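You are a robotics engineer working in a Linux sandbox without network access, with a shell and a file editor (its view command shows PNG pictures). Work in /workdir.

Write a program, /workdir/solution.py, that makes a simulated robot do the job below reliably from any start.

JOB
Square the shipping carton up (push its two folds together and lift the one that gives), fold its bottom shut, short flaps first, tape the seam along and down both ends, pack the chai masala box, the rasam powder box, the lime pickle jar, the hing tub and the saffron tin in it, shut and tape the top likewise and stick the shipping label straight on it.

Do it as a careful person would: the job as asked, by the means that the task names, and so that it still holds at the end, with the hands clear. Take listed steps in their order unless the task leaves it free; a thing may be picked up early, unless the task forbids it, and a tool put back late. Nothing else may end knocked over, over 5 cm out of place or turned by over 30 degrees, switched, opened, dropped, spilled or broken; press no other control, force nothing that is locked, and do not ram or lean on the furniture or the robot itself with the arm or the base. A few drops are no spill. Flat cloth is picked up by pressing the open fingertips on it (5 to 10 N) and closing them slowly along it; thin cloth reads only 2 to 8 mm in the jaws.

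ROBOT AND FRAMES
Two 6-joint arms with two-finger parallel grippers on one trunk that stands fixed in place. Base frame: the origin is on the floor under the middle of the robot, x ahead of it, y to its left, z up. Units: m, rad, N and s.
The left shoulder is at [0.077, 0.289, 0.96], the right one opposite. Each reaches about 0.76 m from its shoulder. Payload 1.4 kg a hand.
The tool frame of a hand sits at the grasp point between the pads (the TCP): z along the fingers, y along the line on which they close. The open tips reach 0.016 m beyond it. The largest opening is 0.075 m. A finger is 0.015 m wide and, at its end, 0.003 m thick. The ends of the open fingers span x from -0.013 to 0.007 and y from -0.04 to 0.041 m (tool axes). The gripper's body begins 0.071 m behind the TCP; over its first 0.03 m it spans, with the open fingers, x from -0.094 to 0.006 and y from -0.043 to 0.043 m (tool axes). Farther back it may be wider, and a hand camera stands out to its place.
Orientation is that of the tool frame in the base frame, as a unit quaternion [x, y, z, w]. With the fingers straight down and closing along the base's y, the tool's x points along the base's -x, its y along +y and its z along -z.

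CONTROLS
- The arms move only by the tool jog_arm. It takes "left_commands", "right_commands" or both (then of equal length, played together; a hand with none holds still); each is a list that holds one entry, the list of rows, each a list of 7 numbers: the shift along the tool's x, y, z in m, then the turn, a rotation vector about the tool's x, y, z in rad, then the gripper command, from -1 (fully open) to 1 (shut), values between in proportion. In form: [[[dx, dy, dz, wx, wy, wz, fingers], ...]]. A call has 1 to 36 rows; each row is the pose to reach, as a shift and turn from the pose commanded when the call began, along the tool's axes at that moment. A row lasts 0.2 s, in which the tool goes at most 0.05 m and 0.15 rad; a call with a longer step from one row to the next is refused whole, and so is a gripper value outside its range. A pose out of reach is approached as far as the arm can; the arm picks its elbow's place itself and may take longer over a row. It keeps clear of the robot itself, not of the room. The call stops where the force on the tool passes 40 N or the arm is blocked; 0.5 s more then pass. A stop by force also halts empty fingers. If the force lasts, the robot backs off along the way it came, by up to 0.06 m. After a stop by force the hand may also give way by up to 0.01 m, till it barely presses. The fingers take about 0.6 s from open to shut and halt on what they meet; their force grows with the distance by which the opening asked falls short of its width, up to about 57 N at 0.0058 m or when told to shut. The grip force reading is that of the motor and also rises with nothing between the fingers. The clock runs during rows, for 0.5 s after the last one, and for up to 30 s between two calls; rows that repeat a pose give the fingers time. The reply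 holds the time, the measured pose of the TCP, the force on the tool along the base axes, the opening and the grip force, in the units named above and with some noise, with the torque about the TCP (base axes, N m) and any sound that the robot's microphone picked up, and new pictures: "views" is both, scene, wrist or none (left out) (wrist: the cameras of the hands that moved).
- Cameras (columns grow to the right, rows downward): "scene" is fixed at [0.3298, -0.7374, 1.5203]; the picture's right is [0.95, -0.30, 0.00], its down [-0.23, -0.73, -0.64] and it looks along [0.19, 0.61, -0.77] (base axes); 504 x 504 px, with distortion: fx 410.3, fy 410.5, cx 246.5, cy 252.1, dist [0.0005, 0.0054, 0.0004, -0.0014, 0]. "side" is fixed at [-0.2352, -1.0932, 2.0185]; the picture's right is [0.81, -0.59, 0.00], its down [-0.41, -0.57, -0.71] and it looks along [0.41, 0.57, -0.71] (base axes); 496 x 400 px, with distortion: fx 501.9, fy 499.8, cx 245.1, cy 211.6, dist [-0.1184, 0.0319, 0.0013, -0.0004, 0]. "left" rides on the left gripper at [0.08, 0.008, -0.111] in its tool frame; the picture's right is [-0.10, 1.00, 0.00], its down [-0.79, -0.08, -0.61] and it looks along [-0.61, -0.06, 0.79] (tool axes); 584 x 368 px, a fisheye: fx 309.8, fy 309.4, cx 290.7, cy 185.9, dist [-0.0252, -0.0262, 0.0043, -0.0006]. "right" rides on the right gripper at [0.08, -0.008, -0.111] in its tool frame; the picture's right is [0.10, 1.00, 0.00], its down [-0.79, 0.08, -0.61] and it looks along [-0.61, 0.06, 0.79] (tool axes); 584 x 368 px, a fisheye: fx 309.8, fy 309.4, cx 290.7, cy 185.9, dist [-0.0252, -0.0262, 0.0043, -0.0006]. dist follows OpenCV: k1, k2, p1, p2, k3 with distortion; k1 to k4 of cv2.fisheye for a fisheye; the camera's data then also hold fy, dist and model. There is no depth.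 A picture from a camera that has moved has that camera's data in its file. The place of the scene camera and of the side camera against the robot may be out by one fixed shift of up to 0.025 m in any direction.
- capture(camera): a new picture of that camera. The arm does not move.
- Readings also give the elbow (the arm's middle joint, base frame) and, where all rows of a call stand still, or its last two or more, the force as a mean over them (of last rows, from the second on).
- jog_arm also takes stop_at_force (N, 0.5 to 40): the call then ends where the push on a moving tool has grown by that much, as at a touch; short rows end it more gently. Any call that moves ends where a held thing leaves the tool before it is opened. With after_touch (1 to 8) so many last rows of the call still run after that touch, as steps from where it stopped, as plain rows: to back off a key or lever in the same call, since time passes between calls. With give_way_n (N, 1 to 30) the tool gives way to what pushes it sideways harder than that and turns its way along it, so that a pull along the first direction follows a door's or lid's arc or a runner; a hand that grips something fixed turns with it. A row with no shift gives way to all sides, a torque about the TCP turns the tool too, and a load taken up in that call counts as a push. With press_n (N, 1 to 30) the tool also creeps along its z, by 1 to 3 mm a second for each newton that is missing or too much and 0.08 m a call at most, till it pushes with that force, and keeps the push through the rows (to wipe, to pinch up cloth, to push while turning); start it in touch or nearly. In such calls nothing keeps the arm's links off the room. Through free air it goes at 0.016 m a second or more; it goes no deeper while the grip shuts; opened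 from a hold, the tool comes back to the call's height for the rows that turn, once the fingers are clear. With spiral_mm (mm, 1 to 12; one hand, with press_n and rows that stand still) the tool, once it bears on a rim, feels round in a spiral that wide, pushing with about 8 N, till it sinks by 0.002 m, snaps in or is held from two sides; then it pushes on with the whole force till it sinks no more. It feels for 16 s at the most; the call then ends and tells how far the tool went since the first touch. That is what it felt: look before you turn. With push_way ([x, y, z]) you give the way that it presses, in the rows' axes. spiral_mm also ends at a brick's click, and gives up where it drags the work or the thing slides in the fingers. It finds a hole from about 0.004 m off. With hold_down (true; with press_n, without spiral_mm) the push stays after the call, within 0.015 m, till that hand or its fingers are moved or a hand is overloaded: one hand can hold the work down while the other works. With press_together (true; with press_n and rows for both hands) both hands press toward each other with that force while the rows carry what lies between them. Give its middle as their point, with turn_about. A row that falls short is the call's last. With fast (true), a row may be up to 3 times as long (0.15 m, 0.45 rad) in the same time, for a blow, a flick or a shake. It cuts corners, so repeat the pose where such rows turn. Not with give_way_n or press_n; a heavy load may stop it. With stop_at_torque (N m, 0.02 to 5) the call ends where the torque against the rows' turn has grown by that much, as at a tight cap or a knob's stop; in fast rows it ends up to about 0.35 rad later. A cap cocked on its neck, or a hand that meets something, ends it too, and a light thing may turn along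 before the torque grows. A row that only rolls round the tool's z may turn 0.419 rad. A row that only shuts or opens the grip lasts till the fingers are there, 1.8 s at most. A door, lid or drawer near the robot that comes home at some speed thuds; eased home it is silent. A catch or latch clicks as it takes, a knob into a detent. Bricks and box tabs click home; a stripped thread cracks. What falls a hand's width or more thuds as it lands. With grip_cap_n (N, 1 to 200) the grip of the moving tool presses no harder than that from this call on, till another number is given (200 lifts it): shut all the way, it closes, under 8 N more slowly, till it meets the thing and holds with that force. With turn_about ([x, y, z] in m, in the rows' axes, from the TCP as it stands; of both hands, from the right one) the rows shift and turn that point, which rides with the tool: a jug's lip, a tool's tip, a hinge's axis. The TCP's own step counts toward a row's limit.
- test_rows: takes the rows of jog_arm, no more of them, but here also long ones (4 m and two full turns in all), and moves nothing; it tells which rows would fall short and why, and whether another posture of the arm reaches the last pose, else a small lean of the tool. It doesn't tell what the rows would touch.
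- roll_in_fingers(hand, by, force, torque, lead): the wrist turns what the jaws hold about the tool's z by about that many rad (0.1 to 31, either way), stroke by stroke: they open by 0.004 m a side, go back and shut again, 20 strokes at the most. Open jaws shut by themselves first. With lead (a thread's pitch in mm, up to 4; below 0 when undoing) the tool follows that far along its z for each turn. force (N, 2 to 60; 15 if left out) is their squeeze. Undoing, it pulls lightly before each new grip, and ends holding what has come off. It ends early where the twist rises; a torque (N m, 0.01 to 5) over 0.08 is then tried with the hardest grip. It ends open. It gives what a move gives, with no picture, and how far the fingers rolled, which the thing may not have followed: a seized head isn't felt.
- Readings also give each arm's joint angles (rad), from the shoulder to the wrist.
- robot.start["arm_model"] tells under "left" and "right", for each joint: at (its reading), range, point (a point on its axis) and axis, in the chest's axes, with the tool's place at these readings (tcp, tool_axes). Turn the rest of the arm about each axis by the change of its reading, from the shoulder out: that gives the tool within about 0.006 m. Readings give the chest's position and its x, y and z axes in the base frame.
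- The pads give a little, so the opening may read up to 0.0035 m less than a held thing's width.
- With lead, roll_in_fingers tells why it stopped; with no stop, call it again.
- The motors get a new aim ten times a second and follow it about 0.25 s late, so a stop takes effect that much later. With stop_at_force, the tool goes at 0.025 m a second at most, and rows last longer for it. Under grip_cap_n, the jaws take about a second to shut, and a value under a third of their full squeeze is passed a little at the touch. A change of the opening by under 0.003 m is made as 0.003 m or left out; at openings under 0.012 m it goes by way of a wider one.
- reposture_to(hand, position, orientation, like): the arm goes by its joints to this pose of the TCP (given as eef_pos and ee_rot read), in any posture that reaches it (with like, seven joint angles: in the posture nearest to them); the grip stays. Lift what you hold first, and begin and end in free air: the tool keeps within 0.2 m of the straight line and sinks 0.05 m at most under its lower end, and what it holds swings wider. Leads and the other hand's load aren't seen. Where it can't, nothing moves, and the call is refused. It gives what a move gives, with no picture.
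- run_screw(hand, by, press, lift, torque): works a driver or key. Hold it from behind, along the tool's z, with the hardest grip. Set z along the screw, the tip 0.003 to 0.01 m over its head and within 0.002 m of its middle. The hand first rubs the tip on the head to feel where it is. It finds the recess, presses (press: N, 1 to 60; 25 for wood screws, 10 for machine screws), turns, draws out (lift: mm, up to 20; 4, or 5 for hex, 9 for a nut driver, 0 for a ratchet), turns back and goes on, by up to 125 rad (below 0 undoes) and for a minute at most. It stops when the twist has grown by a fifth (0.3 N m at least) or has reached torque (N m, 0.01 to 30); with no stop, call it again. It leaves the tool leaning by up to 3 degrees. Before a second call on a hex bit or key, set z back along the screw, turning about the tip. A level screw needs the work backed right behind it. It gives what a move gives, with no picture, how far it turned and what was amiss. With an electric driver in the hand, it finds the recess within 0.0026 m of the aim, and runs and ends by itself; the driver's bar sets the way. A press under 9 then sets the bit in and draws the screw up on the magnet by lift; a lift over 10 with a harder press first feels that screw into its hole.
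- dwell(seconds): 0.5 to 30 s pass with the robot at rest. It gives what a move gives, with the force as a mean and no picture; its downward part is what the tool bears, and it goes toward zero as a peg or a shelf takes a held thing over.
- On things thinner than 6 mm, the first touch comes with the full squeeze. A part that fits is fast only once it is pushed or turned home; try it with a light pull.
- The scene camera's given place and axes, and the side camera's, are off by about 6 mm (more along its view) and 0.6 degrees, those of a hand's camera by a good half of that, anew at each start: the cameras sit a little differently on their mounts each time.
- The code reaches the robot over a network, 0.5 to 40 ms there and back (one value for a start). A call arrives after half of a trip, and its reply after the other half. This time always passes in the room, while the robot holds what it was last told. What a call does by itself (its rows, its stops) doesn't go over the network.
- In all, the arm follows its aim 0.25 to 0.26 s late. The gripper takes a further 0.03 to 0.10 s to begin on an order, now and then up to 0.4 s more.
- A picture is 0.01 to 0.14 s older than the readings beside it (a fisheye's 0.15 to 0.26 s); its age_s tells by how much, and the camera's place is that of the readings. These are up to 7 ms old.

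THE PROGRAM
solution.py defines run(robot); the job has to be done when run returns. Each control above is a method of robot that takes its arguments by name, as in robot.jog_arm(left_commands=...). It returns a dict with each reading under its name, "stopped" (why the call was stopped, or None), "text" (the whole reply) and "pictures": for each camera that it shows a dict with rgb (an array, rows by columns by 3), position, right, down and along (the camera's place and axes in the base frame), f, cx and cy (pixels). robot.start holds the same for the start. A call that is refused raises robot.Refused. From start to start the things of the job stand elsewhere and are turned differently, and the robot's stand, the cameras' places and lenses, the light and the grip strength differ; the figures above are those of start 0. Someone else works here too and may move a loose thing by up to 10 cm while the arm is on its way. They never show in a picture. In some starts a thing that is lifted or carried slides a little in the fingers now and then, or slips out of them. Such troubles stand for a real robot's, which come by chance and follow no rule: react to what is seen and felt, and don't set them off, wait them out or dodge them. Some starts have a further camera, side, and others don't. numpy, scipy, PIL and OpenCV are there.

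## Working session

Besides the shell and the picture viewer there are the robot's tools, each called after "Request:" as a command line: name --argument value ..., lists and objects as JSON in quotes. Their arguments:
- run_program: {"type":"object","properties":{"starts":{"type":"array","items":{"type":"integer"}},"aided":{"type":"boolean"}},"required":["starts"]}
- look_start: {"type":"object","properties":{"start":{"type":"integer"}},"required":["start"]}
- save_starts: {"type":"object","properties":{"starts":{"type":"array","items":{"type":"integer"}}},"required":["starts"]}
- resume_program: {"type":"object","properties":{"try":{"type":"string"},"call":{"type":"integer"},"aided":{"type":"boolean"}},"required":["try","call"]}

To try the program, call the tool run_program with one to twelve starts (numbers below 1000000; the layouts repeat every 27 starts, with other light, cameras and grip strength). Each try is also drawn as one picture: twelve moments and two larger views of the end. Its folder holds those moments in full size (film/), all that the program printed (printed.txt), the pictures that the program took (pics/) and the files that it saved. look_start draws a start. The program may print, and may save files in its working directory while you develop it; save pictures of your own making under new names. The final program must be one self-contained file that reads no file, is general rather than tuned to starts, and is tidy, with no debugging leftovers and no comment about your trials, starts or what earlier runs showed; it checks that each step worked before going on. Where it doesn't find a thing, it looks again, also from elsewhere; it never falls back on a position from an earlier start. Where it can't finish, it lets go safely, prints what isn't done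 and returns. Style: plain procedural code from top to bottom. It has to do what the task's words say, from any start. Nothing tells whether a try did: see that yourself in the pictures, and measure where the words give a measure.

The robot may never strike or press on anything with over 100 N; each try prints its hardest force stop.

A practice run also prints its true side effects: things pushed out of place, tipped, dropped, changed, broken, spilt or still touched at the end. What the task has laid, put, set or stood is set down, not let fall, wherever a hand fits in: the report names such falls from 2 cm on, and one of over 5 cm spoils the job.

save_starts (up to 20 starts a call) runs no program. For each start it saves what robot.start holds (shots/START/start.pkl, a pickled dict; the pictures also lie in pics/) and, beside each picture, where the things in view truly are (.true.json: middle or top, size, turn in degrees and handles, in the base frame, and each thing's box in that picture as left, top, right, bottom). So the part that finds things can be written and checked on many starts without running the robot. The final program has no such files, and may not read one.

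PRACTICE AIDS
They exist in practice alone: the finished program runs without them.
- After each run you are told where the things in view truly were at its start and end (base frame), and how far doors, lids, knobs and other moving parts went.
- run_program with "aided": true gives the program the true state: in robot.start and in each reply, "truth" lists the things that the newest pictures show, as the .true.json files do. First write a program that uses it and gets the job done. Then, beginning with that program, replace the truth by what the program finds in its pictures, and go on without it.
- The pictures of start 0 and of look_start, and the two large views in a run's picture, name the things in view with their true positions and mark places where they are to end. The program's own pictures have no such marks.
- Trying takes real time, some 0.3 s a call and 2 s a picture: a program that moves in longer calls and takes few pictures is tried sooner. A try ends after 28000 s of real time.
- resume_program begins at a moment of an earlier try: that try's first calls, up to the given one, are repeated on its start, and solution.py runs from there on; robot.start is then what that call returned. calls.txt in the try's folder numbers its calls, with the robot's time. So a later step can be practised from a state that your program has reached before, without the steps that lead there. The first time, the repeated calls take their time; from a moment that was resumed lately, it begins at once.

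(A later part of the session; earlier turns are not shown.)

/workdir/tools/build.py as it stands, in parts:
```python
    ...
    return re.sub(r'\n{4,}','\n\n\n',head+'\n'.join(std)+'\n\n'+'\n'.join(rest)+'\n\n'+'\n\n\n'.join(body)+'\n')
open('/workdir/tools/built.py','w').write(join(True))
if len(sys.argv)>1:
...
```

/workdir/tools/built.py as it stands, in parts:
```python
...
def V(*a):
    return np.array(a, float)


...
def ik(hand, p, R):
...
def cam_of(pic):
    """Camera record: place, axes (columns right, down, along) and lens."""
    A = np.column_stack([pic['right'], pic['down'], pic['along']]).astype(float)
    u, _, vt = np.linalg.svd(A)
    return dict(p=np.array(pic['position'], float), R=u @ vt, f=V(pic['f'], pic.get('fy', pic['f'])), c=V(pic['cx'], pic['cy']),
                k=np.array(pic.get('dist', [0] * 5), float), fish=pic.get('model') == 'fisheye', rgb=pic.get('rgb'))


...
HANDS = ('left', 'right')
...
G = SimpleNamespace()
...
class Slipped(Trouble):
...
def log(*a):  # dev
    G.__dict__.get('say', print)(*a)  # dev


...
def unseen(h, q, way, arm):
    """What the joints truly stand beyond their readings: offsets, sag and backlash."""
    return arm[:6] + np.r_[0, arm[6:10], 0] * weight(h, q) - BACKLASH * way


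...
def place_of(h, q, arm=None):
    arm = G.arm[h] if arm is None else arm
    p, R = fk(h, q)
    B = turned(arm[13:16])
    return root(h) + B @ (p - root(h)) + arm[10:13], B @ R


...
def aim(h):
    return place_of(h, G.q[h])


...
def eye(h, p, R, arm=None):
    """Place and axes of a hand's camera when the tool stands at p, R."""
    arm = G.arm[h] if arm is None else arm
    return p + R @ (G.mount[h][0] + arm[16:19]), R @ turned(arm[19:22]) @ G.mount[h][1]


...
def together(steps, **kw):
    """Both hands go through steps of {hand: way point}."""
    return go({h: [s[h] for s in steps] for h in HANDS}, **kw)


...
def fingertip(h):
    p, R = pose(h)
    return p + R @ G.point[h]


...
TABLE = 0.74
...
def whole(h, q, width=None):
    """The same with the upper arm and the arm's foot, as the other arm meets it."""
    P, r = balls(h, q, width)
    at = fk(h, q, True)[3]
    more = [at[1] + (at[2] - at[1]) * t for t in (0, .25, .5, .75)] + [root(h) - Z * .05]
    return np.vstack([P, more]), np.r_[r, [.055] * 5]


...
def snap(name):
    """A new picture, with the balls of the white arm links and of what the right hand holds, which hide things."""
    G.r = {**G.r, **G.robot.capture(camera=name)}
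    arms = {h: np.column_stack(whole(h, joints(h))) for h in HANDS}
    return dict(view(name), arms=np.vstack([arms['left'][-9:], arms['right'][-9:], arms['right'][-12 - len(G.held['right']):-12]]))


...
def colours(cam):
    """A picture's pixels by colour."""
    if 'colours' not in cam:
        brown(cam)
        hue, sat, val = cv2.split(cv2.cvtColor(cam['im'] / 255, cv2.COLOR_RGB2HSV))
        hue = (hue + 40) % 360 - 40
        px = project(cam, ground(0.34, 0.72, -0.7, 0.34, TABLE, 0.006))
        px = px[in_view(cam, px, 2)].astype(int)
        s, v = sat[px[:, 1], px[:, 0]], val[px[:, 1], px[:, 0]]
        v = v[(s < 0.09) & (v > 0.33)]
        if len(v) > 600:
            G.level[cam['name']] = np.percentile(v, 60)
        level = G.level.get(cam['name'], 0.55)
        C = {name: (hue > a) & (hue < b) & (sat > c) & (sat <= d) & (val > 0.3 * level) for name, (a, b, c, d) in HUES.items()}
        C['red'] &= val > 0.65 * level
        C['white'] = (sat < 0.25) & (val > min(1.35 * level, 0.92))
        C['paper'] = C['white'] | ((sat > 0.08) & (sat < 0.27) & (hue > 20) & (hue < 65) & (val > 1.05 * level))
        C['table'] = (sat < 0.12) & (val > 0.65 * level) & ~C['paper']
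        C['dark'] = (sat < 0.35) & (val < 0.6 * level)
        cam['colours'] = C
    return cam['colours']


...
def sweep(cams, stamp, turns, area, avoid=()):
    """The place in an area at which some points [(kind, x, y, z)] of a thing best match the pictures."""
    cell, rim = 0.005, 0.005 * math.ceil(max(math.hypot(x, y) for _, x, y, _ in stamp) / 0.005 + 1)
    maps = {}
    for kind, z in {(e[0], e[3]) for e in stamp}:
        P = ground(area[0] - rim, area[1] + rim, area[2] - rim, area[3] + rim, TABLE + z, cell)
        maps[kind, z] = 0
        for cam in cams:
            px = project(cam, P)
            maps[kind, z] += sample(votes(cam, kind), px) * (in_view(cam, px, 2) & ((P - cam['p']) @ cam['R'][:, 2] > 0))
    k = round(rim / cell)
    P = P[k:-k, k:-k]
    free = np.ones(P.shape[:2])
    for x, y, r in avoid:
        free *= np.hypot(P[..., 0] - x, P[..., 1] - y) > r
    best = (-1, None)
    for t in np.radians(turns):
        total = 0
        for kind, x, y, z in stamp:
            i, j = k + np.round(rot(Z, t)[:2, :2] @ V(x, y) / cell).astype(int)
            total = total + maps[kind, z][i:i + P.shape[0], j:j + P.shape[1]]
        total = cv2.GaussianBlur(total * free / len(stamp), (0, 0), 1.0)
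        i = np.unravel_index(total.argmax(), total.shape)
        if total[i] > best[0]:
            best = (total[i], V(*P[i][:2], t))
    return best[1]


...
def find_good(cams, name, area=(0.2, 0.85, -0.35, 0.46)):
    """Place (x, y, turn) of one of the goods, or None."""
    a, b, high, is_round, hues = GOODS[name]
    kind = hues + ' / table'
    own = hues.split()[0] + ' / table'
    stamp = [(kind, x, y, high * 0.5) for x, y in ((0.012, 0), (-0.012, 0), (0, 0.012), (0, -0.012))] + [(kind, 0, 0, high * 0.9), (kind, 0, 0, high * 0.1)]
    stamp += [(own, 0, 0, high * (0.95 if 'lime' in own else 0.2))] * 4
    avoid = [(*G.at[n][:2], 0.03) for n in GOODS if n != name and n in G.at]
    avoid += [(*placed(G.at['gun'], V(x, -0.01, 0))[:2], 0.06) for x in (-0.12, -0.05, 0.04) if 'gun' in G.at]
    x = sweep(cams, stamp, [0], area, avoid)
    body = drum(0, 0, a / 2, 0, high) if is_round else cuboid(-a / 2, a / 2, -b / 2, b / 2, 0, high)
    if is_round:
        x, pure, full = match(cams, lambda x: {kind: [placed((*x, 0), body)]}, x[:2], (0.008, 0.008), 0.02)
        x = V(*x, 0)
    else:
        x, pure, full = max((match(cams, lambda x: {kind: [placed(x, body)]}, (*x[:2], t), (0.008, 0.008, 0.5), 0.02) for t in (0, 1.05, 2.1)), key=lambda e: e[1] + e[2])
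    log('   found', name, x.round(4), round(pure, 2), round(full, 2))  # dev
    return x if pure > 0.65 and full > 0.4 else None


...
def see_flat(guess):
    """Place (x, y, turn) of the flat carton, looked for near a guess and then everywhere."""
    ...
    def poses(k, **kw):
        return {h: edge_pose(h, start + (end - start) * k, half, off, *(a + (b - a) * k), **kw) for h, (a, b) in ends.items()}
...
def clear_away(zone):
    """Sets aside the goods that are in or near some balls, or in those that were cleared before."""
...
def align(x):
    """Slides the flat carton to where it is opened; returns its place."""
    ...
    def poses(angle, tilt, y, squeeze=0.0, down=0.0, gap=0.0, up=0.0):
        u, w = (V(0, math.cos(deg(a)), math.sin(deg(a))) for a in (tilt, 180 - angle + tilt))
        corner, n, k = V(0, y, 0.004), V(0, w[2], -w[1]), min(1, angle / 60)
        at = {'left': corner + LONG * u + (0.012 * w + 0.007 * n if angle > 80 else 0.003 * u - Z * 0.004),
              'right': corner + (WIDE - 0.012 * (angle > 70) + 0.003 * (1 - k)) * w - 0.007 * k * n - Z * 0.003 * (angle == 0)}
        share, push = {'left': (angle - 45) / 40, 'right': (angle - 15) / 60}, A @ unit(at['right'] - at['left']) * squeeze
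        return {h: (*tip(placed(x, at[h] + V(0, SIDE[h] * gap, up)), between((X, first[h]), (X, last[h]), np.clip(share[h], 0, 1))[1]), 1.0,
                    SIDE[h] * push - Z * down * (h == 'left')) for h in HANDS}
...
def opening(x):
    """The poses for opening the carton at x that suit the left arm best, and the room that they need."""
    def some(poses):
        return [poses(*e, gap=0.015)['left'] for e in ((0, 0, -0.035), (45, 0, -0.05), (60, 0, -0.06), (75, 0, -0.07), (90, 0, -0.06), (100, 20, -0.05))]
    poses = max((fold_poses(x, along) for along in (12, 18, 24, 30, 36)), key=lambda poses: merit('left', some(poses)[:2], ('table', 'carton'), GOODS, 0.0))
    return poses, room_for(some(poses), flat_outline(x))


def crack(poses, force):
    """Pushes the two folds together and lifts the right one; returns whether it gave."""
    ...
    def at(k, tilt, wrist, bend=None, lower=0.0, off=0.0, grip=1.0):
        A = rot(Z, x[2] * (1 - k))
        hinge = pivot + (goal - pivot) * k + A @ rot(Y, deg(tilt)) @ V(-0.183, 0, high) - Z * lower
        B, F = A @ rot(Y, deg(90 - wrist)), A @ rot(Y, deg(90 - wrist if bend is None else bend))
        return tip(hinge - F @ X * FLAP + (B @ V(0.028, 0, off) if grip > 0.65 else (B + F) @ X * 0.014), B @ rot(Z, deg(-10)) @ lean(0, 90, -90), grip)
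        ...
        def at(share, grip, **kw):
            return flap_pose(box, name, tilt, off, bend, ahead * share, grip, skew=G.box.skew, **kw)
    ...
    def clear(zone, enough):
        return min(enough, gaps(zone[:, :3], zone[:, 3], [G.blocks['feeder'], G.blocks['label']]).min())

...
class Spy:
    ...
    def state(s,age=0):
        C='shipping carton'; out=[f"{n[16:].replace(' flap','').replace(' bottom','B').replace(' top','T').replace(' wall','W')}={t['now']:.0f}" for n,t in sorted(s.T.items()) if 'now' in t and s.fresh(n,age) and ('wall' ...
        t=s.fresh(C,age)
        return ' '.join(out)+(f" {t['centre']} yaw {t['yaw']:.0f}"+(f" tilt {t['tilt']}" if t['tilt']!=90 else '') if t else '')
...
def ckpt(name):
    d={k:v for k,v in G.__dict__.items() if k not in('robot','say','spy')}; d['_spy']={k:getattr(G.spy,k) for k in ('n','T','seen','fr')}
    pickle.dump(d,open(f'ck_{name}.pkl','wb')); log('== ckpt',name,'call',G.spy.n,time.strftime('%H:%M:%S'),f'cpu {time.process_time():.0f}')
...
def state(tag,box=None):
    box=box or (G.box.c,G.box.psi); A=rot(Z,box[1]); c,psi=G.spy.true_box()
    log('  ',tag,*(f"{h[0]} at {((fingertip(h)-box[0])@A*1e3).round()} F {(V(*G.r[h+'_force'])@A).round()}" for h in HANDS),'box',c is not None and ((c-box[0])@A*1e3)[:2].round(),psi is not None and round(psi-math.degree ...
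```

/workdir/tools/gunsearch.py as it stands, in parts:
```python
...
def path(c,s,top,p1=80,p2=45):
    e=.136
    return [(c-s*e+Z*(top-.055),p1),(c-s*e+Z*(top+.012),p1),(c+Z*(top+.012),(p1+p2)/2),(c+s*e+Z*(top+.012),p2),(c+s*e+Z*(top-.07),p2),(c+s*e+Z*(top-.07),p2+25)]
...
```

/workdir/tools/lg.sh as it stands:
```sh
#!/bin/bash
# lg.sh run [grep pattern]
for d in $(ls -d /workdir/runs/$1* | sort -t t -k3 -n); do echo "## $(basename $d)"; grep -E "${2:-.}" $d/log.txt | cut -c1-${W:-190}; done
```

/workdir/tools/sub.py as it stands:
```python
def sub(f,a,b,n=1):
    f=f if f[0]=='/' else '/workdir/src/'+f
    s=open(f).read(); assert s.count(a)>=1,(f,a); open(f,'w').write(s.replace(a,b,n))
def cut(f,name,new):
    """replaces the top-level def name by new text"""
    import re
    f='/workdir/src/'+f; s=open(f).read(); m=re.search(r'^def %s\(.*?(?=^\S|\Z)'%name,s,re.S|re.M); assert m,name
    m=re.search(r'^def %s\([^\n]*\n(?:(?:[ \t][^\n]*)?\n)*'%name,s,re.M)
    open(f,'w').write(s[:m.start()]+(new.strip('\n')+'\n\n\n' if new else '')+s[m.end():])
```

View /workdir/runs/094_start10/film.png

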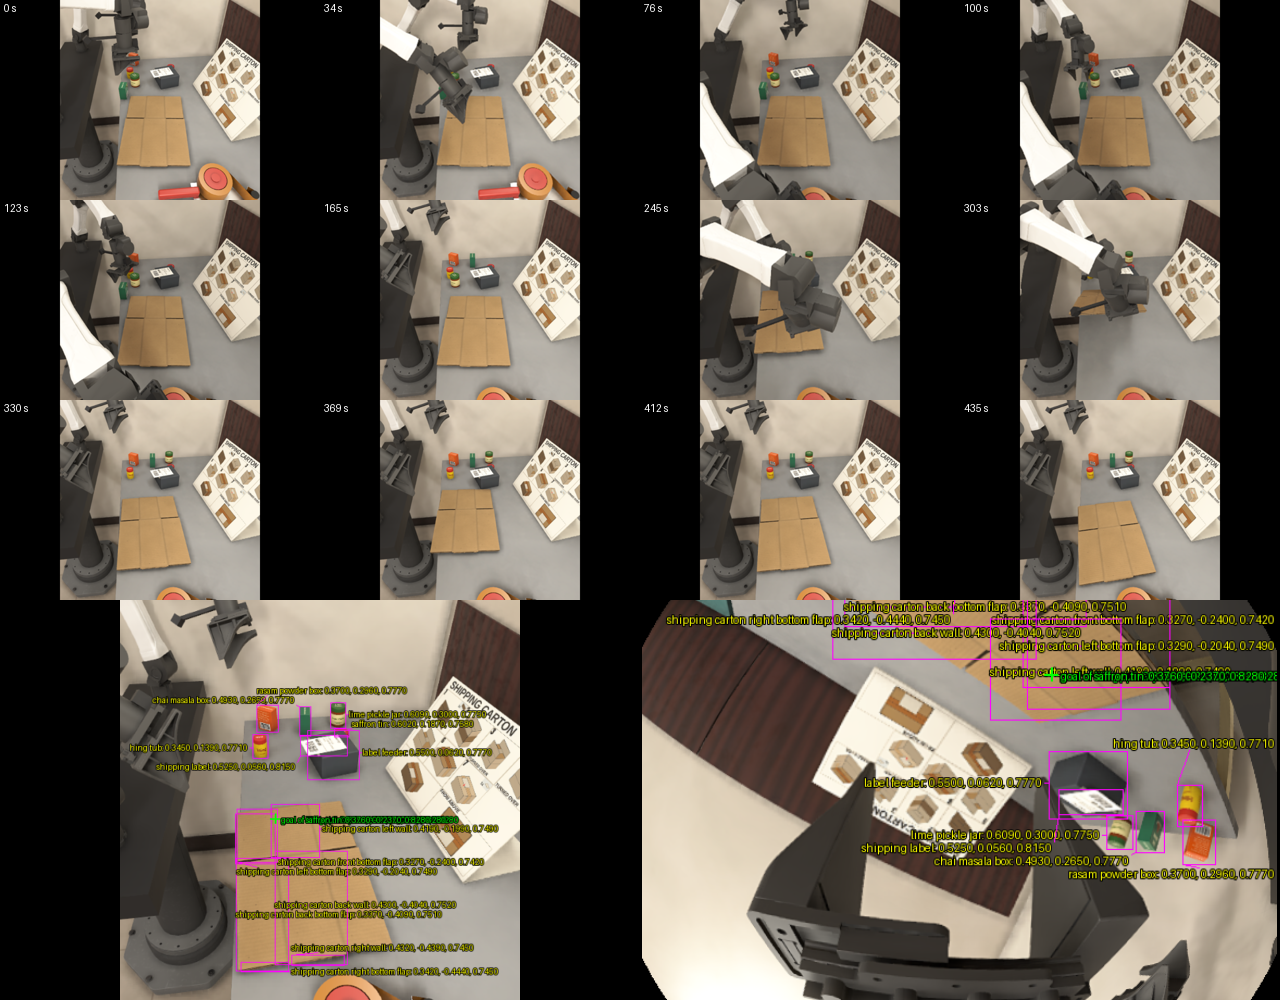

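```bash
cd /workdir; tools/lg.sh 094 'crack|  75 |  150 |lying|places'; tools/lg.sh 089 'crack|  75 |  150 |lying|places' | head
```

```text
## 094_start0
[24 51s]    places [ 0.47 -0.22] [ 0.443 -0.14 ] [ 0.43   -0.61    0.5236] [ 0.338  0.356 -0.84 ]
## 094_start1
[24 50s]    places [ 0.47 -0.26] [ 0.44 -0.14] [ 0.43   -0.63    0.4363] [ 0.288  0.356 -0.846]
[125 183s]    crack 29 0.4 0 0.041
[126 187s]    75 0.325 [3. 4. 5.] [-2.  6. -1.]
[127 192s]    150 0.174 [  6.  18. -20.] [  7. -15.  -7.]
[135 204s]    lying [ 0.474 -0.2  ] [-1. -7.] 0.99/0.97 err [1. 1.] | leftW=82 [0.476, -0.186, 0.742] yaw -90 tilt 0
## 094_start10
[24 51s]    places [ 0.42 -0.28] [ 0.41 -0.15] [ 0.43   -0.65    0.4363] [ 0.28   0.356 -0.838]
[156 228s]    crack 29 0.397 0.004 0.039
[157 232s]    75 0.313 [ 3. -6.  7.] [1. 8. 0.]
[158 237s]    150 0.127 [  2. -10. -10.] [1. 5. 6.]
[166 249s]    lying [ 0.412 -0.204] [ -3. -86.] 0.99/0.99 err [-2.  3.] | leftW=4 [0.428, -0.124, 0.742] yaw -93 tilt 0
[192 287s]    crack 31 0.395 0.005 0.048
[193 291s]    75 0.309 [-2. -4.  5.] [-5. 17.  3.]
[194 296s]    150 0.122 [-9. -6. -3.] [-2. 15. 11.]
[202 308s]    lying [ 0.406 -0.201] [ -6. -87.] 0.99/0.99 err [-1.  3.] | leftW=3 [0.426, -0.121, 0.742] yaw -96 tilt 0
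[228 347s]    crack 33 0.395 0.005 0.03
[229 351s]    75 0.301 [-5. -9.  6.] [-5. 17. -4.]
[230 357s]    150 0.121 [ -5. -10.   1.] [-6. 14.  8.]
[238 368s]    lying [ 0.403 -0.201] [ -5. -86.] 0.99/0.99 err [-1.  3.] | leftW=3 [0.421, -0.121, 0.742] yaw -95 tilt 0
[277 428s]    crack 35 0.238 0.038 0.024
[283 433s]    lying [ 0.414 -0.315] [  4. -88.] 0.99/0.98 err [-2.  2.] | leftW=2 [0.421, -0.235, 0.742] yaw -87 tilt 0
## 094_start12
[24 50s]    places [ 0.47 -0.2 ] [ 0.44 -0.14] [ 0.43   -0.61    0.5236] [ 0.288  0.458 -0.742]
[99 159s]    crack 29 0.398 0.002 0.041
[100 163s]    75 0.333 [ 1. 11.  6.] [ 1.  4. -1.]
[101 169s]    150 0.172 [  8.  15. -16.] [  7. -15.  -5.]
[109 180s]    lying [ 0.454 -0.149] [ 2. -7.] 0.99/0.96 err [0. 2.] | leftW=81 [0.456, -0.137, 0.742] yaw -88 tilt 0
## 089_start5
```

```bash
cd /workdir; ls runs/094_start10/pics | sed -n 1,400p | grep -v json | awk -F_ '$1>=150 && $1<=170' | tr '\n' ' '; sed -n 148,166p runs/094_start10/calls.txt | cut -c1-150; ls runs/094_start10/film; cat tools/m.py
```

```text
150_side.png 154_left.png 155_scene.png 156_side.png 148 208.9 s jog_arm
149 210.4 s jog_arm
150 216.5 s jog_arm
151 217.7 s jog_arm
152 218.8 s jog_arm
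153 219.8 s jog_arm
154 221.3 s jog_arm
155 223.3 s jog_arm
156 227.6 s jog_arm
157 231.7 s jog_arm
158 237.1 s jog_arm
159 238.7 s dwell
160 243.2 s jog_arm
161 244.8 s jog_arm
162 249.0 s jog_arm
163 249.1 s capture
164 249.1 s capture
165 249.2 s capture
166 249.2 s capture
00_0s.png
01_34s.png
02_76s.png
03_100s.png
04_123s.png
05_165s.png
06_245s.png
07_303s.png
08_330s.png
09_369s.png
10_412s.png
11_435s.png
#!/usr/bin/env python
# m.py cols spec... ; spec = glob[:x0,y0,x1,y1][:scale]  (last run, or RUN)
import sys,glob,os,cv2,numpy as np
d=sorted(glob.glob('/workdir/runs/'+os.environ.get('RUN','')+'*'))[-1]
if os.path.exists('/workdir/v/a.png'): os.remove('/workdir/v/a.png')
ims=[]
for s in sys.argv[2:]:
    g,*o=s.split(':'); sc=1; box=None
    for e in o:
        if ',' in e: box=list(map(int,e.split(',')))
        else: sc=float(e)
    for f in sorted(glob.glob(g if g[0]=='/' else f'{d}/pics/{g}.png')):
        im=cv2.imread(f)
        if box: im=im[box[1]:box[3],box[0]:box[2]]
        im=cv2.resize(im,None,fx=sc,fy=sc,interpolation=cv2.INTER_CUBIC if sc>1 else cv2.INTER_AREA)
        cv2.putText(im,os.path.basename(f)[:-4],(2,12),0,.4,(0,255,255),1); ims.append(im)
n=int(sys.argv[1]); rows=[]
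for i in range(0,len(ims),n):
    H=max(m.shape[0] for m in ims[i:i+n]); rows.append(np.hstack([np.pad(m,((0,H-m.shape[0]),(0,0),(0,0))) for m in ims[i:i+n]]))
W=max(r.shape[1] for r in rows); a=np.vstack([np.pad(r,((0,0),(0,W-r.shape[1]),(0,0))) for r in rows])
cv2.imwrite('/workdir/v/a.png',a); print(len(ims),a.shape)
```

```bash
cd /workdir; ls tools exp | tr '\n' ' '; ls runs/094_start10/pics | grep -v json | tr '\n' ' ' | cut -c1-900; echo; cat runs/094_start10/pics/0*_left.json | head -c 600; echo; tools/lg.sh 094 'found (saf|lime|hing)|TROUBLE|CRASH|slot' | cut -c1-100 | tail -60
```

```text
exp: a.py  tools: build.py built.py crop.py design.py drawballs.py dry.py earsearch.py errmodel.py gunsearch.py jl.py last.sh lg.sh m.py mont.py ortho.py p.sh pl.sh plan.py plan2.py pnp.py pr.sh s1.py sub.py t.py test_adj.py test_flat.py test_things.py tipsearch.py up.py 000_left.png 000_right.png 000_scene.png 000_side.png 001_scene.png 002_left.png 002_right.png 003_left.png 003_right.png 005_left.png 005_right.png 007_left.png 007_right.png 008_left.png 008_right.png 010_left.png 010_right.png 011_left.png 011_right.png 013_left.png 013_right.png 014_left.png 014_right.png 017_scene.png 018_side.png 020_left.png 021_right.png 024_left.png 025_right.png 027_left.png 028_right.png 029_scene.png 030_side.png 035_right.png 036_scene.png 037_side.png 057_left.png 058_scene.png 059_side.png 062_left.png 064_left.png 067_left.png 068_scene.png 069_side.png 074_left.png 075_scene.png 076_side.png 078_left.png 081_left.png 083_left.png 084_scene.png 085_side.png 089_left.png 091_scene.png 092_side.png 096_left.png 097_scene.png 098_side.png 100_left.png 103_left.png 105_left.png 106_scene.png 107_side.png 111_left.png 112_scene.png 113_side.png 131_left.png 13

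{"position": [0.2331, 0.1249, 1.0977], "right": [0.1097, 0.9938, -0.0162], "down": [0.7858, -0.0768, 0.6137], "along": [0.6087, -0.08, -0.7893], "f": 309.8, "cx": 290.7, "cy": 185.9, "fy": 309.4, "dist": [-0.0252, -0.0262, 0.0043, -0.0006], "model": "fisheye", "age_s": 0.236}{"position": [0.4764, 0.1801, 0.9948], "right": [0.7873, 0.578, 0.2147], "down": [0.1985, -0.5672, 0.7993], "along": [0.5838, -0.5867, -0.5613], "f": 309.8, "cx": 290.7, "cy": 185.9, "fy": 309.4, "dist": [-0.0252, -0.0262, 0.0043, -0.0006], "model": "fisheye", "age_s": 0.236}{"position": [0.326, 0.1844, 1.0315], "right": [
## 094_start0
[24 51s]    found hing tub [0.4494 0.1701 0.    ] 1 0.79
[24 51s]    found saffron tin [0.5747 0.1547 0.    ] 1 0.83
[24 51s]    found lime pickle jar [0.5266 0.016  0.    ] 0.99 0.71
[48 79s] CRASH Traceback (most recent call last):
## 094_start1
[24 50s]    found hing tub [0.4366 0.0627 0.    ] 0.99 0.8
[24 50s]    found saffron tin [0.4624 0.1446 0.    ] 0.99 0.84
[24 50s]    found lime pickle jar [0.5146 0.028  0.    ] 0.99 0.71
[48 80s]    found lime pickle jar [0.5092 0.0294 0.    ] 1 0.78
[105 151s]    found hing tub [0.4332 0.0651 0.    ] 1 0.85
[298 533s]    slot saffron tin 0.002 -74 [ 0.016 30.    49.     0.046]
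[304 538s]    found saffron tin [0.4564 0.1397 0.    ] 0.98 0.3
[312 548s]    found saffron tin [0.4621 0.1444 0.    ] 0.99 0.82
[312 548s]    slot saffron tin 0.002 -74 [ 0.016 30.    49.     0.046]
[317 555s]    found saffron tin [0.4605 0.1408 0.    ] 1 0.3
[325 565s]    found saffron tin [0.4628 0.1446 0.    ] 0.99 0.79
[325 565s]    slot saffron tin 0.002 -74 [ 0.016 30.    49.     0.046]
[330 571s]    found saffron tin [0.461  0.1404 0.    ] 1 0.3
[338 581s]    found saffron tin [0.4618 0.1442 0.    ] 0.99 0.85
[338 581s]    slot saffron tin 0.002 -74 [ 0.016 30.    49.     0.046]
[344 589s]    found saffron tin [0.4553 0.1402 0.    ] 0.95 0.29
[352 599s]    found saffron tin [0.4622 0.1445 0.    ] 1 0.8
[352 599s]    slot saffron tin 0.002 -74 [ 0.016 30.    49.     0.046]
[358 606s]    found saffron tin [0.4536 0.1401 0.    ] 0.94 0.29
[366 616s]    found saffron tin [0.4616 0.1448 0.    ] 0.99 0.81
[366 616s]    slot saffron tin 0.002 -74 [ 0.016 30.    49.     0.046]
[372 624s]    found saffron tin [0.4539 0.14   0.    ] 0.95 0.28
[380 634s]    found saffron tin [0.462  0.1445 0.    ] 1 0.82
[380 634s] TROUBLE the saffron tin could not be picked up
## 094_start10
[24 51s]    found hing tub [0.34   0.1371 0.    ] 0.99 0.78
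[24 51s]    found saffron tin [0.5956 0.1845 0.    ] 0.96 0.64
[24 51s]    found lime pickle jar [0.3654 0.0534 0.    ] 0.95 0.94
[135 191s]    found lime pickle jar [0.3652 0.0542 0.    ] 0.98 0.71
[287 433s] TROUBLE the carton would not open
## 094_start12
[24 50s]    found hing tub [0.344  0.1146 0.    ] 0.97 0.79
[24 50s]    found saffron tin [0.6013 0.3139 0.    ] 0.96 0.72
[24 50s]    found lime pickle jar [0.4313 0.1696 0.    ] 0.97 0.79
[51 81s]    found hing tub [0.3427 0.1135 0.    ] 1 0.71
[268 502s]    slot saffron tin 0.002 -70 [  0.014 -75.     49.      0.046]
[274 510s]    found saffron tin [0.5992 0.3142 0.    ] 0.97 0.67
[290 536s]    slot hing tub 0.004 -89 [ 0.019 60.    49.     0.04 ]
[296 545s]    found hing tub [0.5315 0.2203 0.    ] 0.99 0.72
[312 573s]    slot lime pickle jar -0.017 -69 [  0.025 -15.     34.      0.052]
[318 580s] CRASH Traceback (most recent call last):
```

```bash
cd /workdir; ls runs/094_start1/pics | grep -v json | tr '\n' ' ' | tail -c 1100; echo; python3 tools/m.py 3 /workdir/runs/094_start10/pics/057_left.png::0.75 2>/dev/null; python3 tools/m.py 2 /workdir/runs/094_start10/pics/057_left.png /workdir/runs/094_start10/pics/074_left.png $(ls /workdir/runs/094_start1/pics/*_left.png | tail -n 8 | head -1) $(ls /workdir/runs/094_start1/pics/*_left.png | tail -n 4 | head -1)
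```

```text
e.png 202_side.png 208_scene.png 209_side.png 210_right.png 218_left.png 219_scene.png 220_side.png 221_right.png 231_right.png 232_scene.png 233_side.png 238_right.png 239_scene.png 240_side.png 256_left.png 257_scene.png 258_side.png 264_left.png 265_scene.png 266_side.png 295_left.png 296_scene.png 297_side.png 304_left.png 305_scene.png 306_side.png 316_left.png 317_right.png 318_scene.png 319_side.png 329_left.png 330_right.png 331_scene.png 332_side.png 336_left.png 337_scene.png 338_side.png 340_left.png 342_left.png 344_left.png 345_scene.png 346_side.png 349_left.png 350_scene.png 351_side.png 353_left.png 355_left.png 357_left.png 358_scene.png 359_side.png 362_left.png 363_scene.png 364_side.png 366_left.png 368_left.png 370_left.png 371_scene.png 372_side.png 376_left.png 377_scene.png 378_side.png 380_left.png 382_left.png 384_left.png 385_scene.png 386_side.png 390_left.png 391_scene.png 392_side.png 394_left.png 396_left.png 398_left.png 399_scene.png 400_side.png 404_left.png 405_scene.png 406_side.png 408_left.png 410_left.png 412_left.png 413_scene.png 414_side.png 
4 (736, 1168, 3)
```

View /workdir/v/a.png

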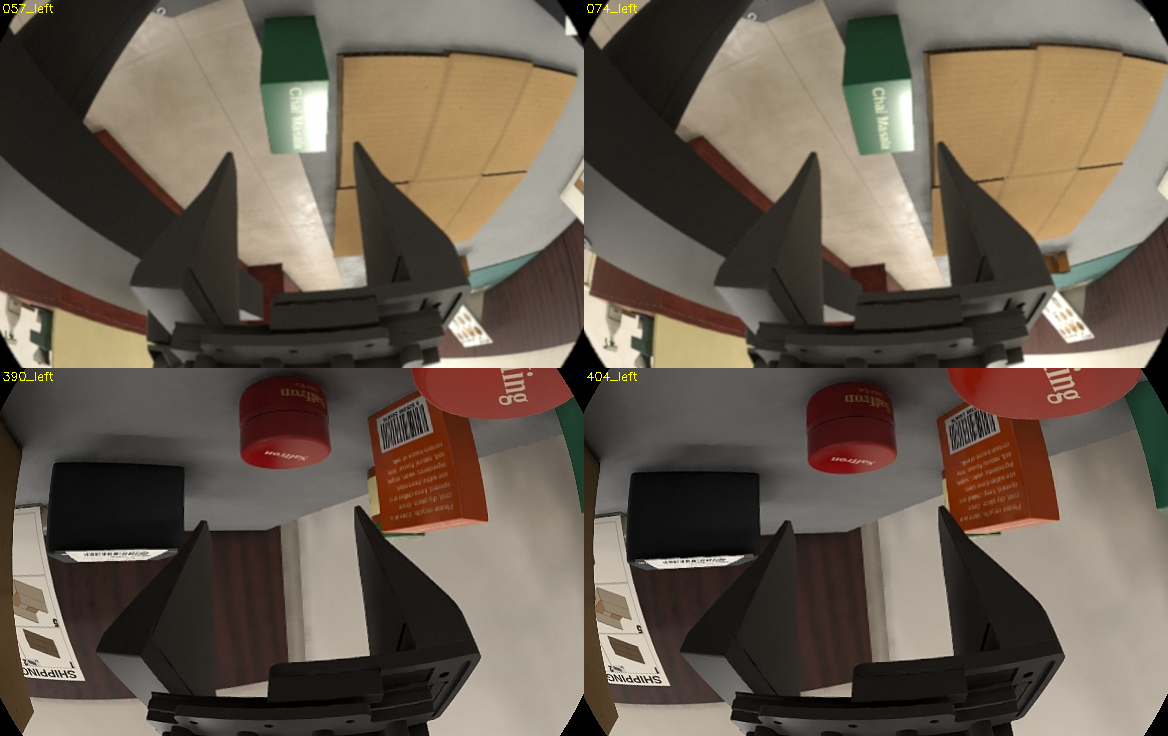

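```bash
cd /workdir; cat > tools/recam.py <<'E'
import sys,json,pickle,glob,os; sys.path.insert(0,'/workdir/tools')
import built; from built import *
from PIL import Image
def load(run,ck=1):
    d=pickle.load(open(f'/workdir/runs/{run}/ck_{ck}.pkl','rb')); sp=d.pop('_spy'); G.__dict__.clear(); G.__dict__.update(d); return sp
def recam(f):
    name=f[:-4].split('_')[-1]; j=json.load(open(f[:-4]+'.json')); j['rgb']=np.array(Image.open(f).convert('RGB')); cam=cam_of(j)
    if name in HANDS:
        R=cam['R']@G.mount[name][1].T; p=cam['p']-R@G.mount[name][0]; q=ik(name,p,R)[0]; q=q+unseen(name,q,np.zeros(6),G.arm[name])
        cam['p'],cam['R']=eye(name,*place_of(name,q)); cam['q']=q
    elif name in G.fixed: cam['p'],cam['R']=G.fixed[name]
    cam['name']=name; return cam
E
cat > tools/t_hover.py <<'E'
from recam import *
cases=[('094_start10',57,'chai masala box',(.2995,-.0385)),('094_start10',74,'chai masala box',(.2995,-.0385)),('094_start10',96,'chai masala box',(.2995,-.0385)),('094_start10',111,'chai masala box',(.2995,-.0385)),
('094_start1',336,'saffron tin',(.459,.146)),('094_start1',390,'saffron tin',(.459,.146)),('094_start1',404,'saffron tin',(.459,.146))]
for run,n,name,x in cases:
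    load(run); G.at.pop(name); fs=sorted(glob.glob(f'/workdir/runs/{run}/pics/*.png')); i=[k for k,f in enumerate(fs) if f.endswith(f'/{n:03d}_left.png')][0]
    cams=[recam(f) for f in fs[i:i+3]]
    arms=np.column_stack(whole('left',cams[0]['q']))[-9:]
    for c in cams: c['arms']=arms
    G.say=lambda *a: print(run,n,*a)
    find_good(cams,name,(x[0]-.02,x[0]+.02,x[1]-.02,x[1]+.02))
E
python3 tools/build.py; cd tools; python3 t_hover.py; cd ..
python3 - <<'E'
import sys; sys.path.insert(0,'/workdir/tools')
from sub import *
sub('things.py',"C['red'] &= val > 0.65 * level","C['red'] &= (val > 0.65 * level) | (sat > 0.7)")
sub('things.py',"""        C['dark'] =""","""        C['drab'] = (sat < 0.27) & (val > 0.6 * level) & ~C['white']
        C['dark'] =""")
sub('things.py',"""    kind = hues + ' / table'
    own = hues.split()[0] + ' / table'""","""    kind = hues + ' / drab'
    own = hues.split()[0] + ' / drab'""")
sub('things.py',"best = (-1, None)\n    for t in np.radians(turns)","best = (-np.inf, None)\n    for t in np.radians(turns)")
sub('things.py',"total = cv2.GaussianBlur(total * free / len(stamp), (0, 0), 1.0)","total = cv2.GaussianBlur(total * free / len(stamp), (0, 0), 1.0) - 100 * (1 - free)")
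E
python3 tools/build.py; cd tools; python3 t_hover.py; sed -n 1,40p test_things.py | cut -c1-220
```

```text
094_start10 57    found chai masala box [0.2999 0.004  1.884 ] 0.83 0.43
094_start10 74    found chai masala box [ 0.2974 -0.0018  2.0316] 0.88 0.45
094_start10 96    found chai masala box [ 0.304  -0.0449  1.4707] 0.97 0.62
094_start10 111    found chai masala box [ 0.3014 -0.0431  1.431 ] 0.97 0.59
094_start1 336    found saffron tin [0.455 0.138 0.   ] 0.98 0.31
094_start1 390    found saffron tin [0.4521 0.1383 0.    ] 0.94 0.29
094_start1 404    found saffron tin [0.4546 0.1403 0.    ] 0.97 0.29
094_start10 57    found chai masala box [ 0.3043 -0.0397  1.4036] 0.57 0.55
094_start10 74    found chai masala box [ 0.3054 -0.0378  1.409 ] 0.59 0.55
094_start10 96    found chai masala box [ 0.3033 -0.0446  1.5059] 0.81 0.59
094_start10 111    found chai masala box [ 0.3001 -0.0424  1.4488] 0.66 0.55
094_start1 336    found saffron tin [0.4545 0.138  0.    ] 0.98 0.71
094_start1 390    found saffron tin [0.4512 0.1384 0.    ] 0.96 0.69
094_start1 404    found saffron tin [0.4547 0.1405 0.    ] 0.97 0.71
import sys; sys.path.insert(0,'/workdir/src'); sys.path.insert(0,'/workdir/tools')
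from things import *
import pickle,glob,time
import importlib.util
def grid(ims,cols):
    h=max(i.shape[0] for i in ims); w=max(i.shape[1] for i in ims)
    M=np.zeros(((len(ims)+cols-1)//cols*h,cols*w,3),np.uint8)
    for k,i in enumerate(ims): M[k//cols*h:k//cols*h+i.shape[0],k%cols*w:k%cols*w+i.shape[1]]=i
    return M
def true_flat(T):
    b=T['shipping carton back wall']; l=T['shipping carton left wall']
    u=unit((V(*l['centre'])-V(*b['centre']))*V(1,1,0)); c=V(*b['centre'])+u*0.085
    return V(c[0],c[1],math.atan2(u[1],u[0])-math.pi/2)
def load(f):
    d=pickle.load(open(f,'rb')); G.cast=d['cast']; G.level={}; G.at={}; tf=true_flat(d['T']); fl=d['flat']; dy=(fl[2]-tf[2]+math.pi)%(2*math.pi)-math.pi
    d['to']=lambda t: V(*(fl[:2]+(rot(Z,dy)@V(*(V(*t['centre'][:2])-tf[:2]),0))[:2]),deg(t['yaw'])+dy)
    return d
if __name__=='__main__':
  ims=[]; Q=[]; G.say=lambda *a: Q.append(a)
  for f in sorted(glob.glob(f'/workdir/runs/{sys.argv[1]}*/d_over.pkl')):
    d=load(f); T=d['T']; cams=[c for c in d['cams'] if c['name']!='side' or len(sys.argv)>2]; t0=time.time(); out=[]
    def err(x,n,per,off=0):
        q=f'{Q[-1][-2]:.2f}/{Q[-1][-1]:.2f}'
        if x is None: return 'NONE '+q
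        e=x-d['to'](T[n]); return f'{e[0]*1e3:.0f},{e[1]*1e3:.0f}'+(f',{(math.degrees(e[2])-off+per/2)%per-per/2:.0f}' if per else '')+' '+q
    G.at['leaflet']=find_leaflet(cams); G.at['gun']=find_gun(cams); out.append(err(G.at['gun'],'red tape gun',360))
    for n in GOODS:
        x=find_good(cams,n); out.append(err(x,n,0 if GOODS[n][3] else 180))
        if x is not None: G.at[n]=x
    out.append(err(find_label(cams),'shipping label',360,90))
    lf=find_leaflet(cams); e0=find_edge(cams,0,.22,.40,(-.72,.32)); e1=find_edge(cams,1,.52,.3,(.36,.8)); e2=find_edge(cams,1,-.95,-.65,(.36,.8))
    print(f.split('/')[3][9:],' | '.join(out),'|',lf.round(3),'%.3f %.3f %.3f'%(e0,e1,e2),'%.1fs'%(time.time()-t0))
    continue
    P=ground(.15,1.0,-.95,.55,TABLE,.0035)[::-1,::-1]; im=[]
    for c in d['cams'][0:1]+d['cams'][3:6]:
        px=project(c,P).astype(np.float32); a=cv2.remap(c['rgb'][...,::-1].copy(),px[...,0],px[...,1],cv2.INTER_LINEAR).astype(float); a[a.max(2)<45]=np.nan; im.append(a)
    im=np.nan_to_num(np.nanmean(im,0)).astype(np.uint8); to=lambda p:(int((.55-p[1])/.0035),int((1-p[0])/.0035))
    im[to((e0,0))[1],::3]=(0,255,0); im[::3,to((0,e1))[0]]=(0,255,0); im[::3,to((0,e2))[0]]=(0,255,0); cv2.line(im,to(placed(lf,V(0,-.21,0))),to(placed(lf,V(0,.21,0))),(0,0,255)); ims.append(im)
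  if ims: cv2.imwrite('/workdir/v/a.png',grid(ims,4))
```

```bash
cd /workdir; python3 - <<'E'
import sys; sys.path.insert(0,'/workdir/tools')
from sub import *
sub('things.py',"C['drab'] = (sat < 0.27) & (val > 0.6 * level) & ~C['white']","C['drab'] = C['table'] | ((sat < 0.27) & (hue > 5) & (hue < 45) & (val > 0.6 * level) & ~C['white'])")
E
python3 tools/build.py; cd tools; python3 t_hover.py; ls -d ../runs/*/d_over.pkl | cut -d/ -f3 | tr '\n' ' '
```

```text
094_start10 57    found chai masala box [ 0.3038 -0.0416  1.3806] 0.76 0.6
094_start10 74    found chai masala box [ 0.3044 -0.0418  1.3775] 0.73 0.59
094_start10 96    found chai masala box [ 0.3038 -0.0447  1.4622] 0.97 0.62
094_start10 111    found chai masala box [ 0.3015 -0.0431  1.432 ] 0.96 0.59
094_start1 336    found saffron tin [0.4551 0.1378 0.    ] 0.99 0.71
094_start1 390    found saffron tin [0.4512 0.1378 0.    ] 0.97 0.69
094_start1 404    found saffron tin [0.4544 0.14   0.    ] 0.98 0.71
079_start0 079_start1 079_start10 079_start11 079_start12 079_start2 079_start3 079_start4 079_start6 079_start7 079_start8 079_start9 
```

```bash
cd /workdir/tools; sed -i 's/^from things import \*/from things import *\nimport types; G.spy=None/' test_things.py; python3 test_things.py 079 2>&1 | cut -c1-200
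```

```text
0 0,1,-0 0.96/0.85 | 5,-2 0.99/0.79 | 5,-4 1.00/0.89 | 3,-2 0.97/0.70 | 5,-2,2 0.87/0.62 | 5,-0,2 0.94/0.76 | 3,-3,-0 0.88/0.74 | [ 0.8  -0.24  0.  ] 0.338 0.356 -0.844 1.3s
1 -2,-1,0 0.97/0.86 | 7,-6 0.98/0.80 | 7,-5 0.98/0.83 | 7,-5 0.96/0.71 | 5,-6,4 0.96/0.61 | 7,-2,-0 0.87/0.82 | 5,-6,1 0.90/0.77 | [ 0.715 -0.265  0.   ] 0.286 0.354 -0.846 1.4s
10 -1,2,-0 0.96/0.88 | 6,-4 0.98/0.81 | 6,-5 0.96/0.75 | 3,-4 0.94/0.92 | 2,-4,-6 0.92/0.61 | 7,-4,-1 0.88/0.77 | 5,-5,-0 0.80/0.68 | [ 0.71  -0.21   0.209] 0.278 0.356 -0.838 1.2s
11 -1,1,1 0.95/0.78 | 4,-4 1.00/0.79 | 2,-4 0.97/0.81 | 5,-3 0.96/0.74 | 2,-3,-2 0.95/0.59 | 4,-4,1 0.87/0.76 | 3,-5,-0 0.83/0.75 | [ 0.705 -0.235  0.035] 0.242 0.358 -0.838 1.3s
12 1,0,-1 0.94/0.80 | 3,-0 0.96/0.79 | 4,-1 0.96/0.77 | 3,-1 0.96/0.76 | 3,1,1 0.83/0.69 | 3,1,2 0.88/0.65 | 2,-1,-0 0.80/0.58 | [ 0.76  -0.165 -0.105] 0.292 0.456 -0.738 1.5s
2 0,1,1 0.97/0.89 | 6,-2 0.97/0.76 | 4,-4 0.98/0.87 | 5,-3 0.97/0.72 | 5,-2,-4 0.91/0.69 | 7,-1,2 0.88/0.73 | 2,-2,-1 0.80/0.64 | [ 0.705 -0.235 -0.07 ] 0.340 0.354 -0.844 1.4s
3 -1,0,1 0.96/0.87 | 2,-5 0.98/0.61 | 2,-6 0.98/0.82 | 2,-6 0.98/0.83 | -1,-3,-9 0.92/0.63 | 2,-5,1 0.95/0.80 | 0,-5,0 0.78/0.69 | [ 0.74 -0.2   0.07] 0.292 0.362 -0.834 1.3s
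4 4,5,-1 0.95/0.83 | 3,-1 0.94/0.77 | -2,-8 0.94/0.80 | 3,-0 0.91/0.94 | 2,-4,-1 0.92/0.74 | 2,-1,1 0.93/0.84 | -1,3,-1 0.82/0.63 | [ 0.755 -0.2    0.07 ] 0.296 0.452 -0.734 1.3s
6 -0,2,-0 0.97/0.89 | 240,46 0.74/0.58 | -238,-48 0.84/0.46 | 3,-1 0.95/0.84 | 2,-0,-1 0.93/0.72 | 3,-2,-2 0.93/0.75 | 0,-2,-0 0.76/0.60 | [ 0.795 -0.25   0.209] 0.342 0.404 -0.792 1.2s
7 1,-1,-0 0.96/0.89 | 6,-3 0.98/0.78 | 6,-2 0.99/0.78 | 3,-2 0.92/0.68 | 4,-2,-7 0.91/0.63 | 5,-3,-0 0.95/0.76 | 4,-4,-0 0.83/0.72 | [ 0.77  -0.255  0.035] 0.304 0.360 -0.840 1.3s
8 -1,1,-0 0.95/0.88 | 1,-3 0.98/0.77 | 0,-5 1.00/0.81 | -1,-5 0.98/0.75 | -1,-4,-0 0.92/0.71 | -0,-4,-1 0.94/0.76 | -1,-3,-1 0.79/0.66 | [ 0.655 -0.225 -0.105] 0.228 0.410 -0.790 1.3s
9 2,3,1 0.96/0.86 | 3,-3 0.97/0.76 | 4,-5 0.97/0.88 | 2,-2 0.77/0.68 | 3,-4,1 0.94/0.78 | 3,-3,1 0.84/0.71 | 1,-2,1 0.83/0.66 | [ 0.66  -0.235  0.175] 0.288 0.352 -0.842 1.3s
```

```bash
cd /workdir; python3 - <<'E'
import sys; sys.path.insert(0,'/workdir/tools')
from sub import *
sub('things.py',"own = hues.split()[0] + ' / drab'","own = hues.split()[0] + ' / drab red yellow'")
E
cd tools; python3 test_things.py 079 2>&1 | cut -c1-130 | grep -E '^(6|9|4|3) '; python3 - <<'E'
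import pickle,cv2,numpy as np
d=pickle.load(open('/workdir/runs/079_start6/d_over.pkl','rb')); print([(c['name']) for c in d['cams']],[(k,v['centre']) for k,v in d['T'].items() if 'carton' not in k])
ims=[c['rgb'][...,::-1] for c in d['cams'] if c['name']=='left']
cv2.imwrite('/workdir/v/a.png',np.hstack(ims))
E
```

```text
3 -1,0,1 0.96/0.87 | 2,-5 0.98/0.61 | 2,-6 0.98/0.82 | 2,-6 0.98/0.83 | -1,-3,-9 0.92/0.63 | 2,-5,1 0.95/0.80 | 0,-5,0 0.78/0.69 |
4 4,5,-1 0.95/0.83 | 3,-1 0.94/0.77 | -2,-8 0.94/0.80 | 3,-0 0.91/0.94 | 2,-4,-1 0.92/0.74 | 2,-1,1 0.93/0.84 | -1,3,-1 0.82/0.63 
6 -0,2,-0 0.97/0.89 | 4,-2 0.94/0.76 | 3,-2 0.98/0.80 | 3,-1 0.95/0.84 | 2,-0,-1 0.93/0.72 | 3,-2,-2 0.93/0.75 | 0,-2,-0 0.76/0.60
9 2,3,1 0.96/0.86 | 3,-3 0.97/0.76 | 4,-5 0.97/0.88 | 2,-2 0.77/0.68 | 3,-4,1 0.94/0.78 | 3,-3,1 0.84/0.71 | 1,-2,1 0.83/0.66 | [ 
['scene', 'side', 'left', 'right', 'left', 'right', 'left', 'right'] [('chai masala box', [0.544, 0.252, 0.777]), ('rasam powder box', [0.422, 0.086, 0.777]), ('lime pickle jar', [0.718, -0.009, 0.775]), ('hing tub', [0.395, 0.214, 0.771]), ('saffron tin', [0.638, 0.263, 0.758]), ('shipping label', [0.678, 0.136, 0.815]), ('label feeder', [0.704, 0.137, 0.777]), ('red tape gun', [0.613, -0.516, 0.769])]
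```

```bash
cd /workdir; cat > exp/a.py <<'E'
def walls(tag):
    snap('scene'); snap('side'); T=G.spy.T; A=np.eye(3)
    log('  ',tag,*(f"{h[0]} {((fingertip(h)-V(*G.xx[:2],TABLE))*1e3).round()} aim {((aim(h)[0]+aim(h)[1]@G.point[h]-V(*G.xx[:2],TABLE))*1e3).round()}" for h in HANDS),G.spy.state(2))
def exp():
    if 'xx' not in vars(G):
        x = see_flat(G.flat); x = align(x); poses, zone = opening(x); clear_away(zone); G.xx=x; ckpt('ready')
    x=G.xx; poses, zone = opening(x)
    crack(poses,29); ckpt('cracked'); walls('cracked')
    for e in [(20, 0, -0.035, 12, 5), (30, 0, -0.04, 11, 5), (45, 0, -0.05, 9, 4), (60, 0, -0.06, 7, 4), (75, 0, -0.07, 4, 2)]+[(*e,3) for e in [(85, 5, -0.06), (100, 20, -0.05), (110, 30, -0.04), (120, 38, -0.02), (135, 50, 0), (150, 62, 0.02)]]:
        together([poses(*e)], step=0.012); walls(str(e))
E
python3 tools/build.py "last=-1,src='094_start10',ck=1,exp=exp" exp/a.py
```

```text
(no output)
```

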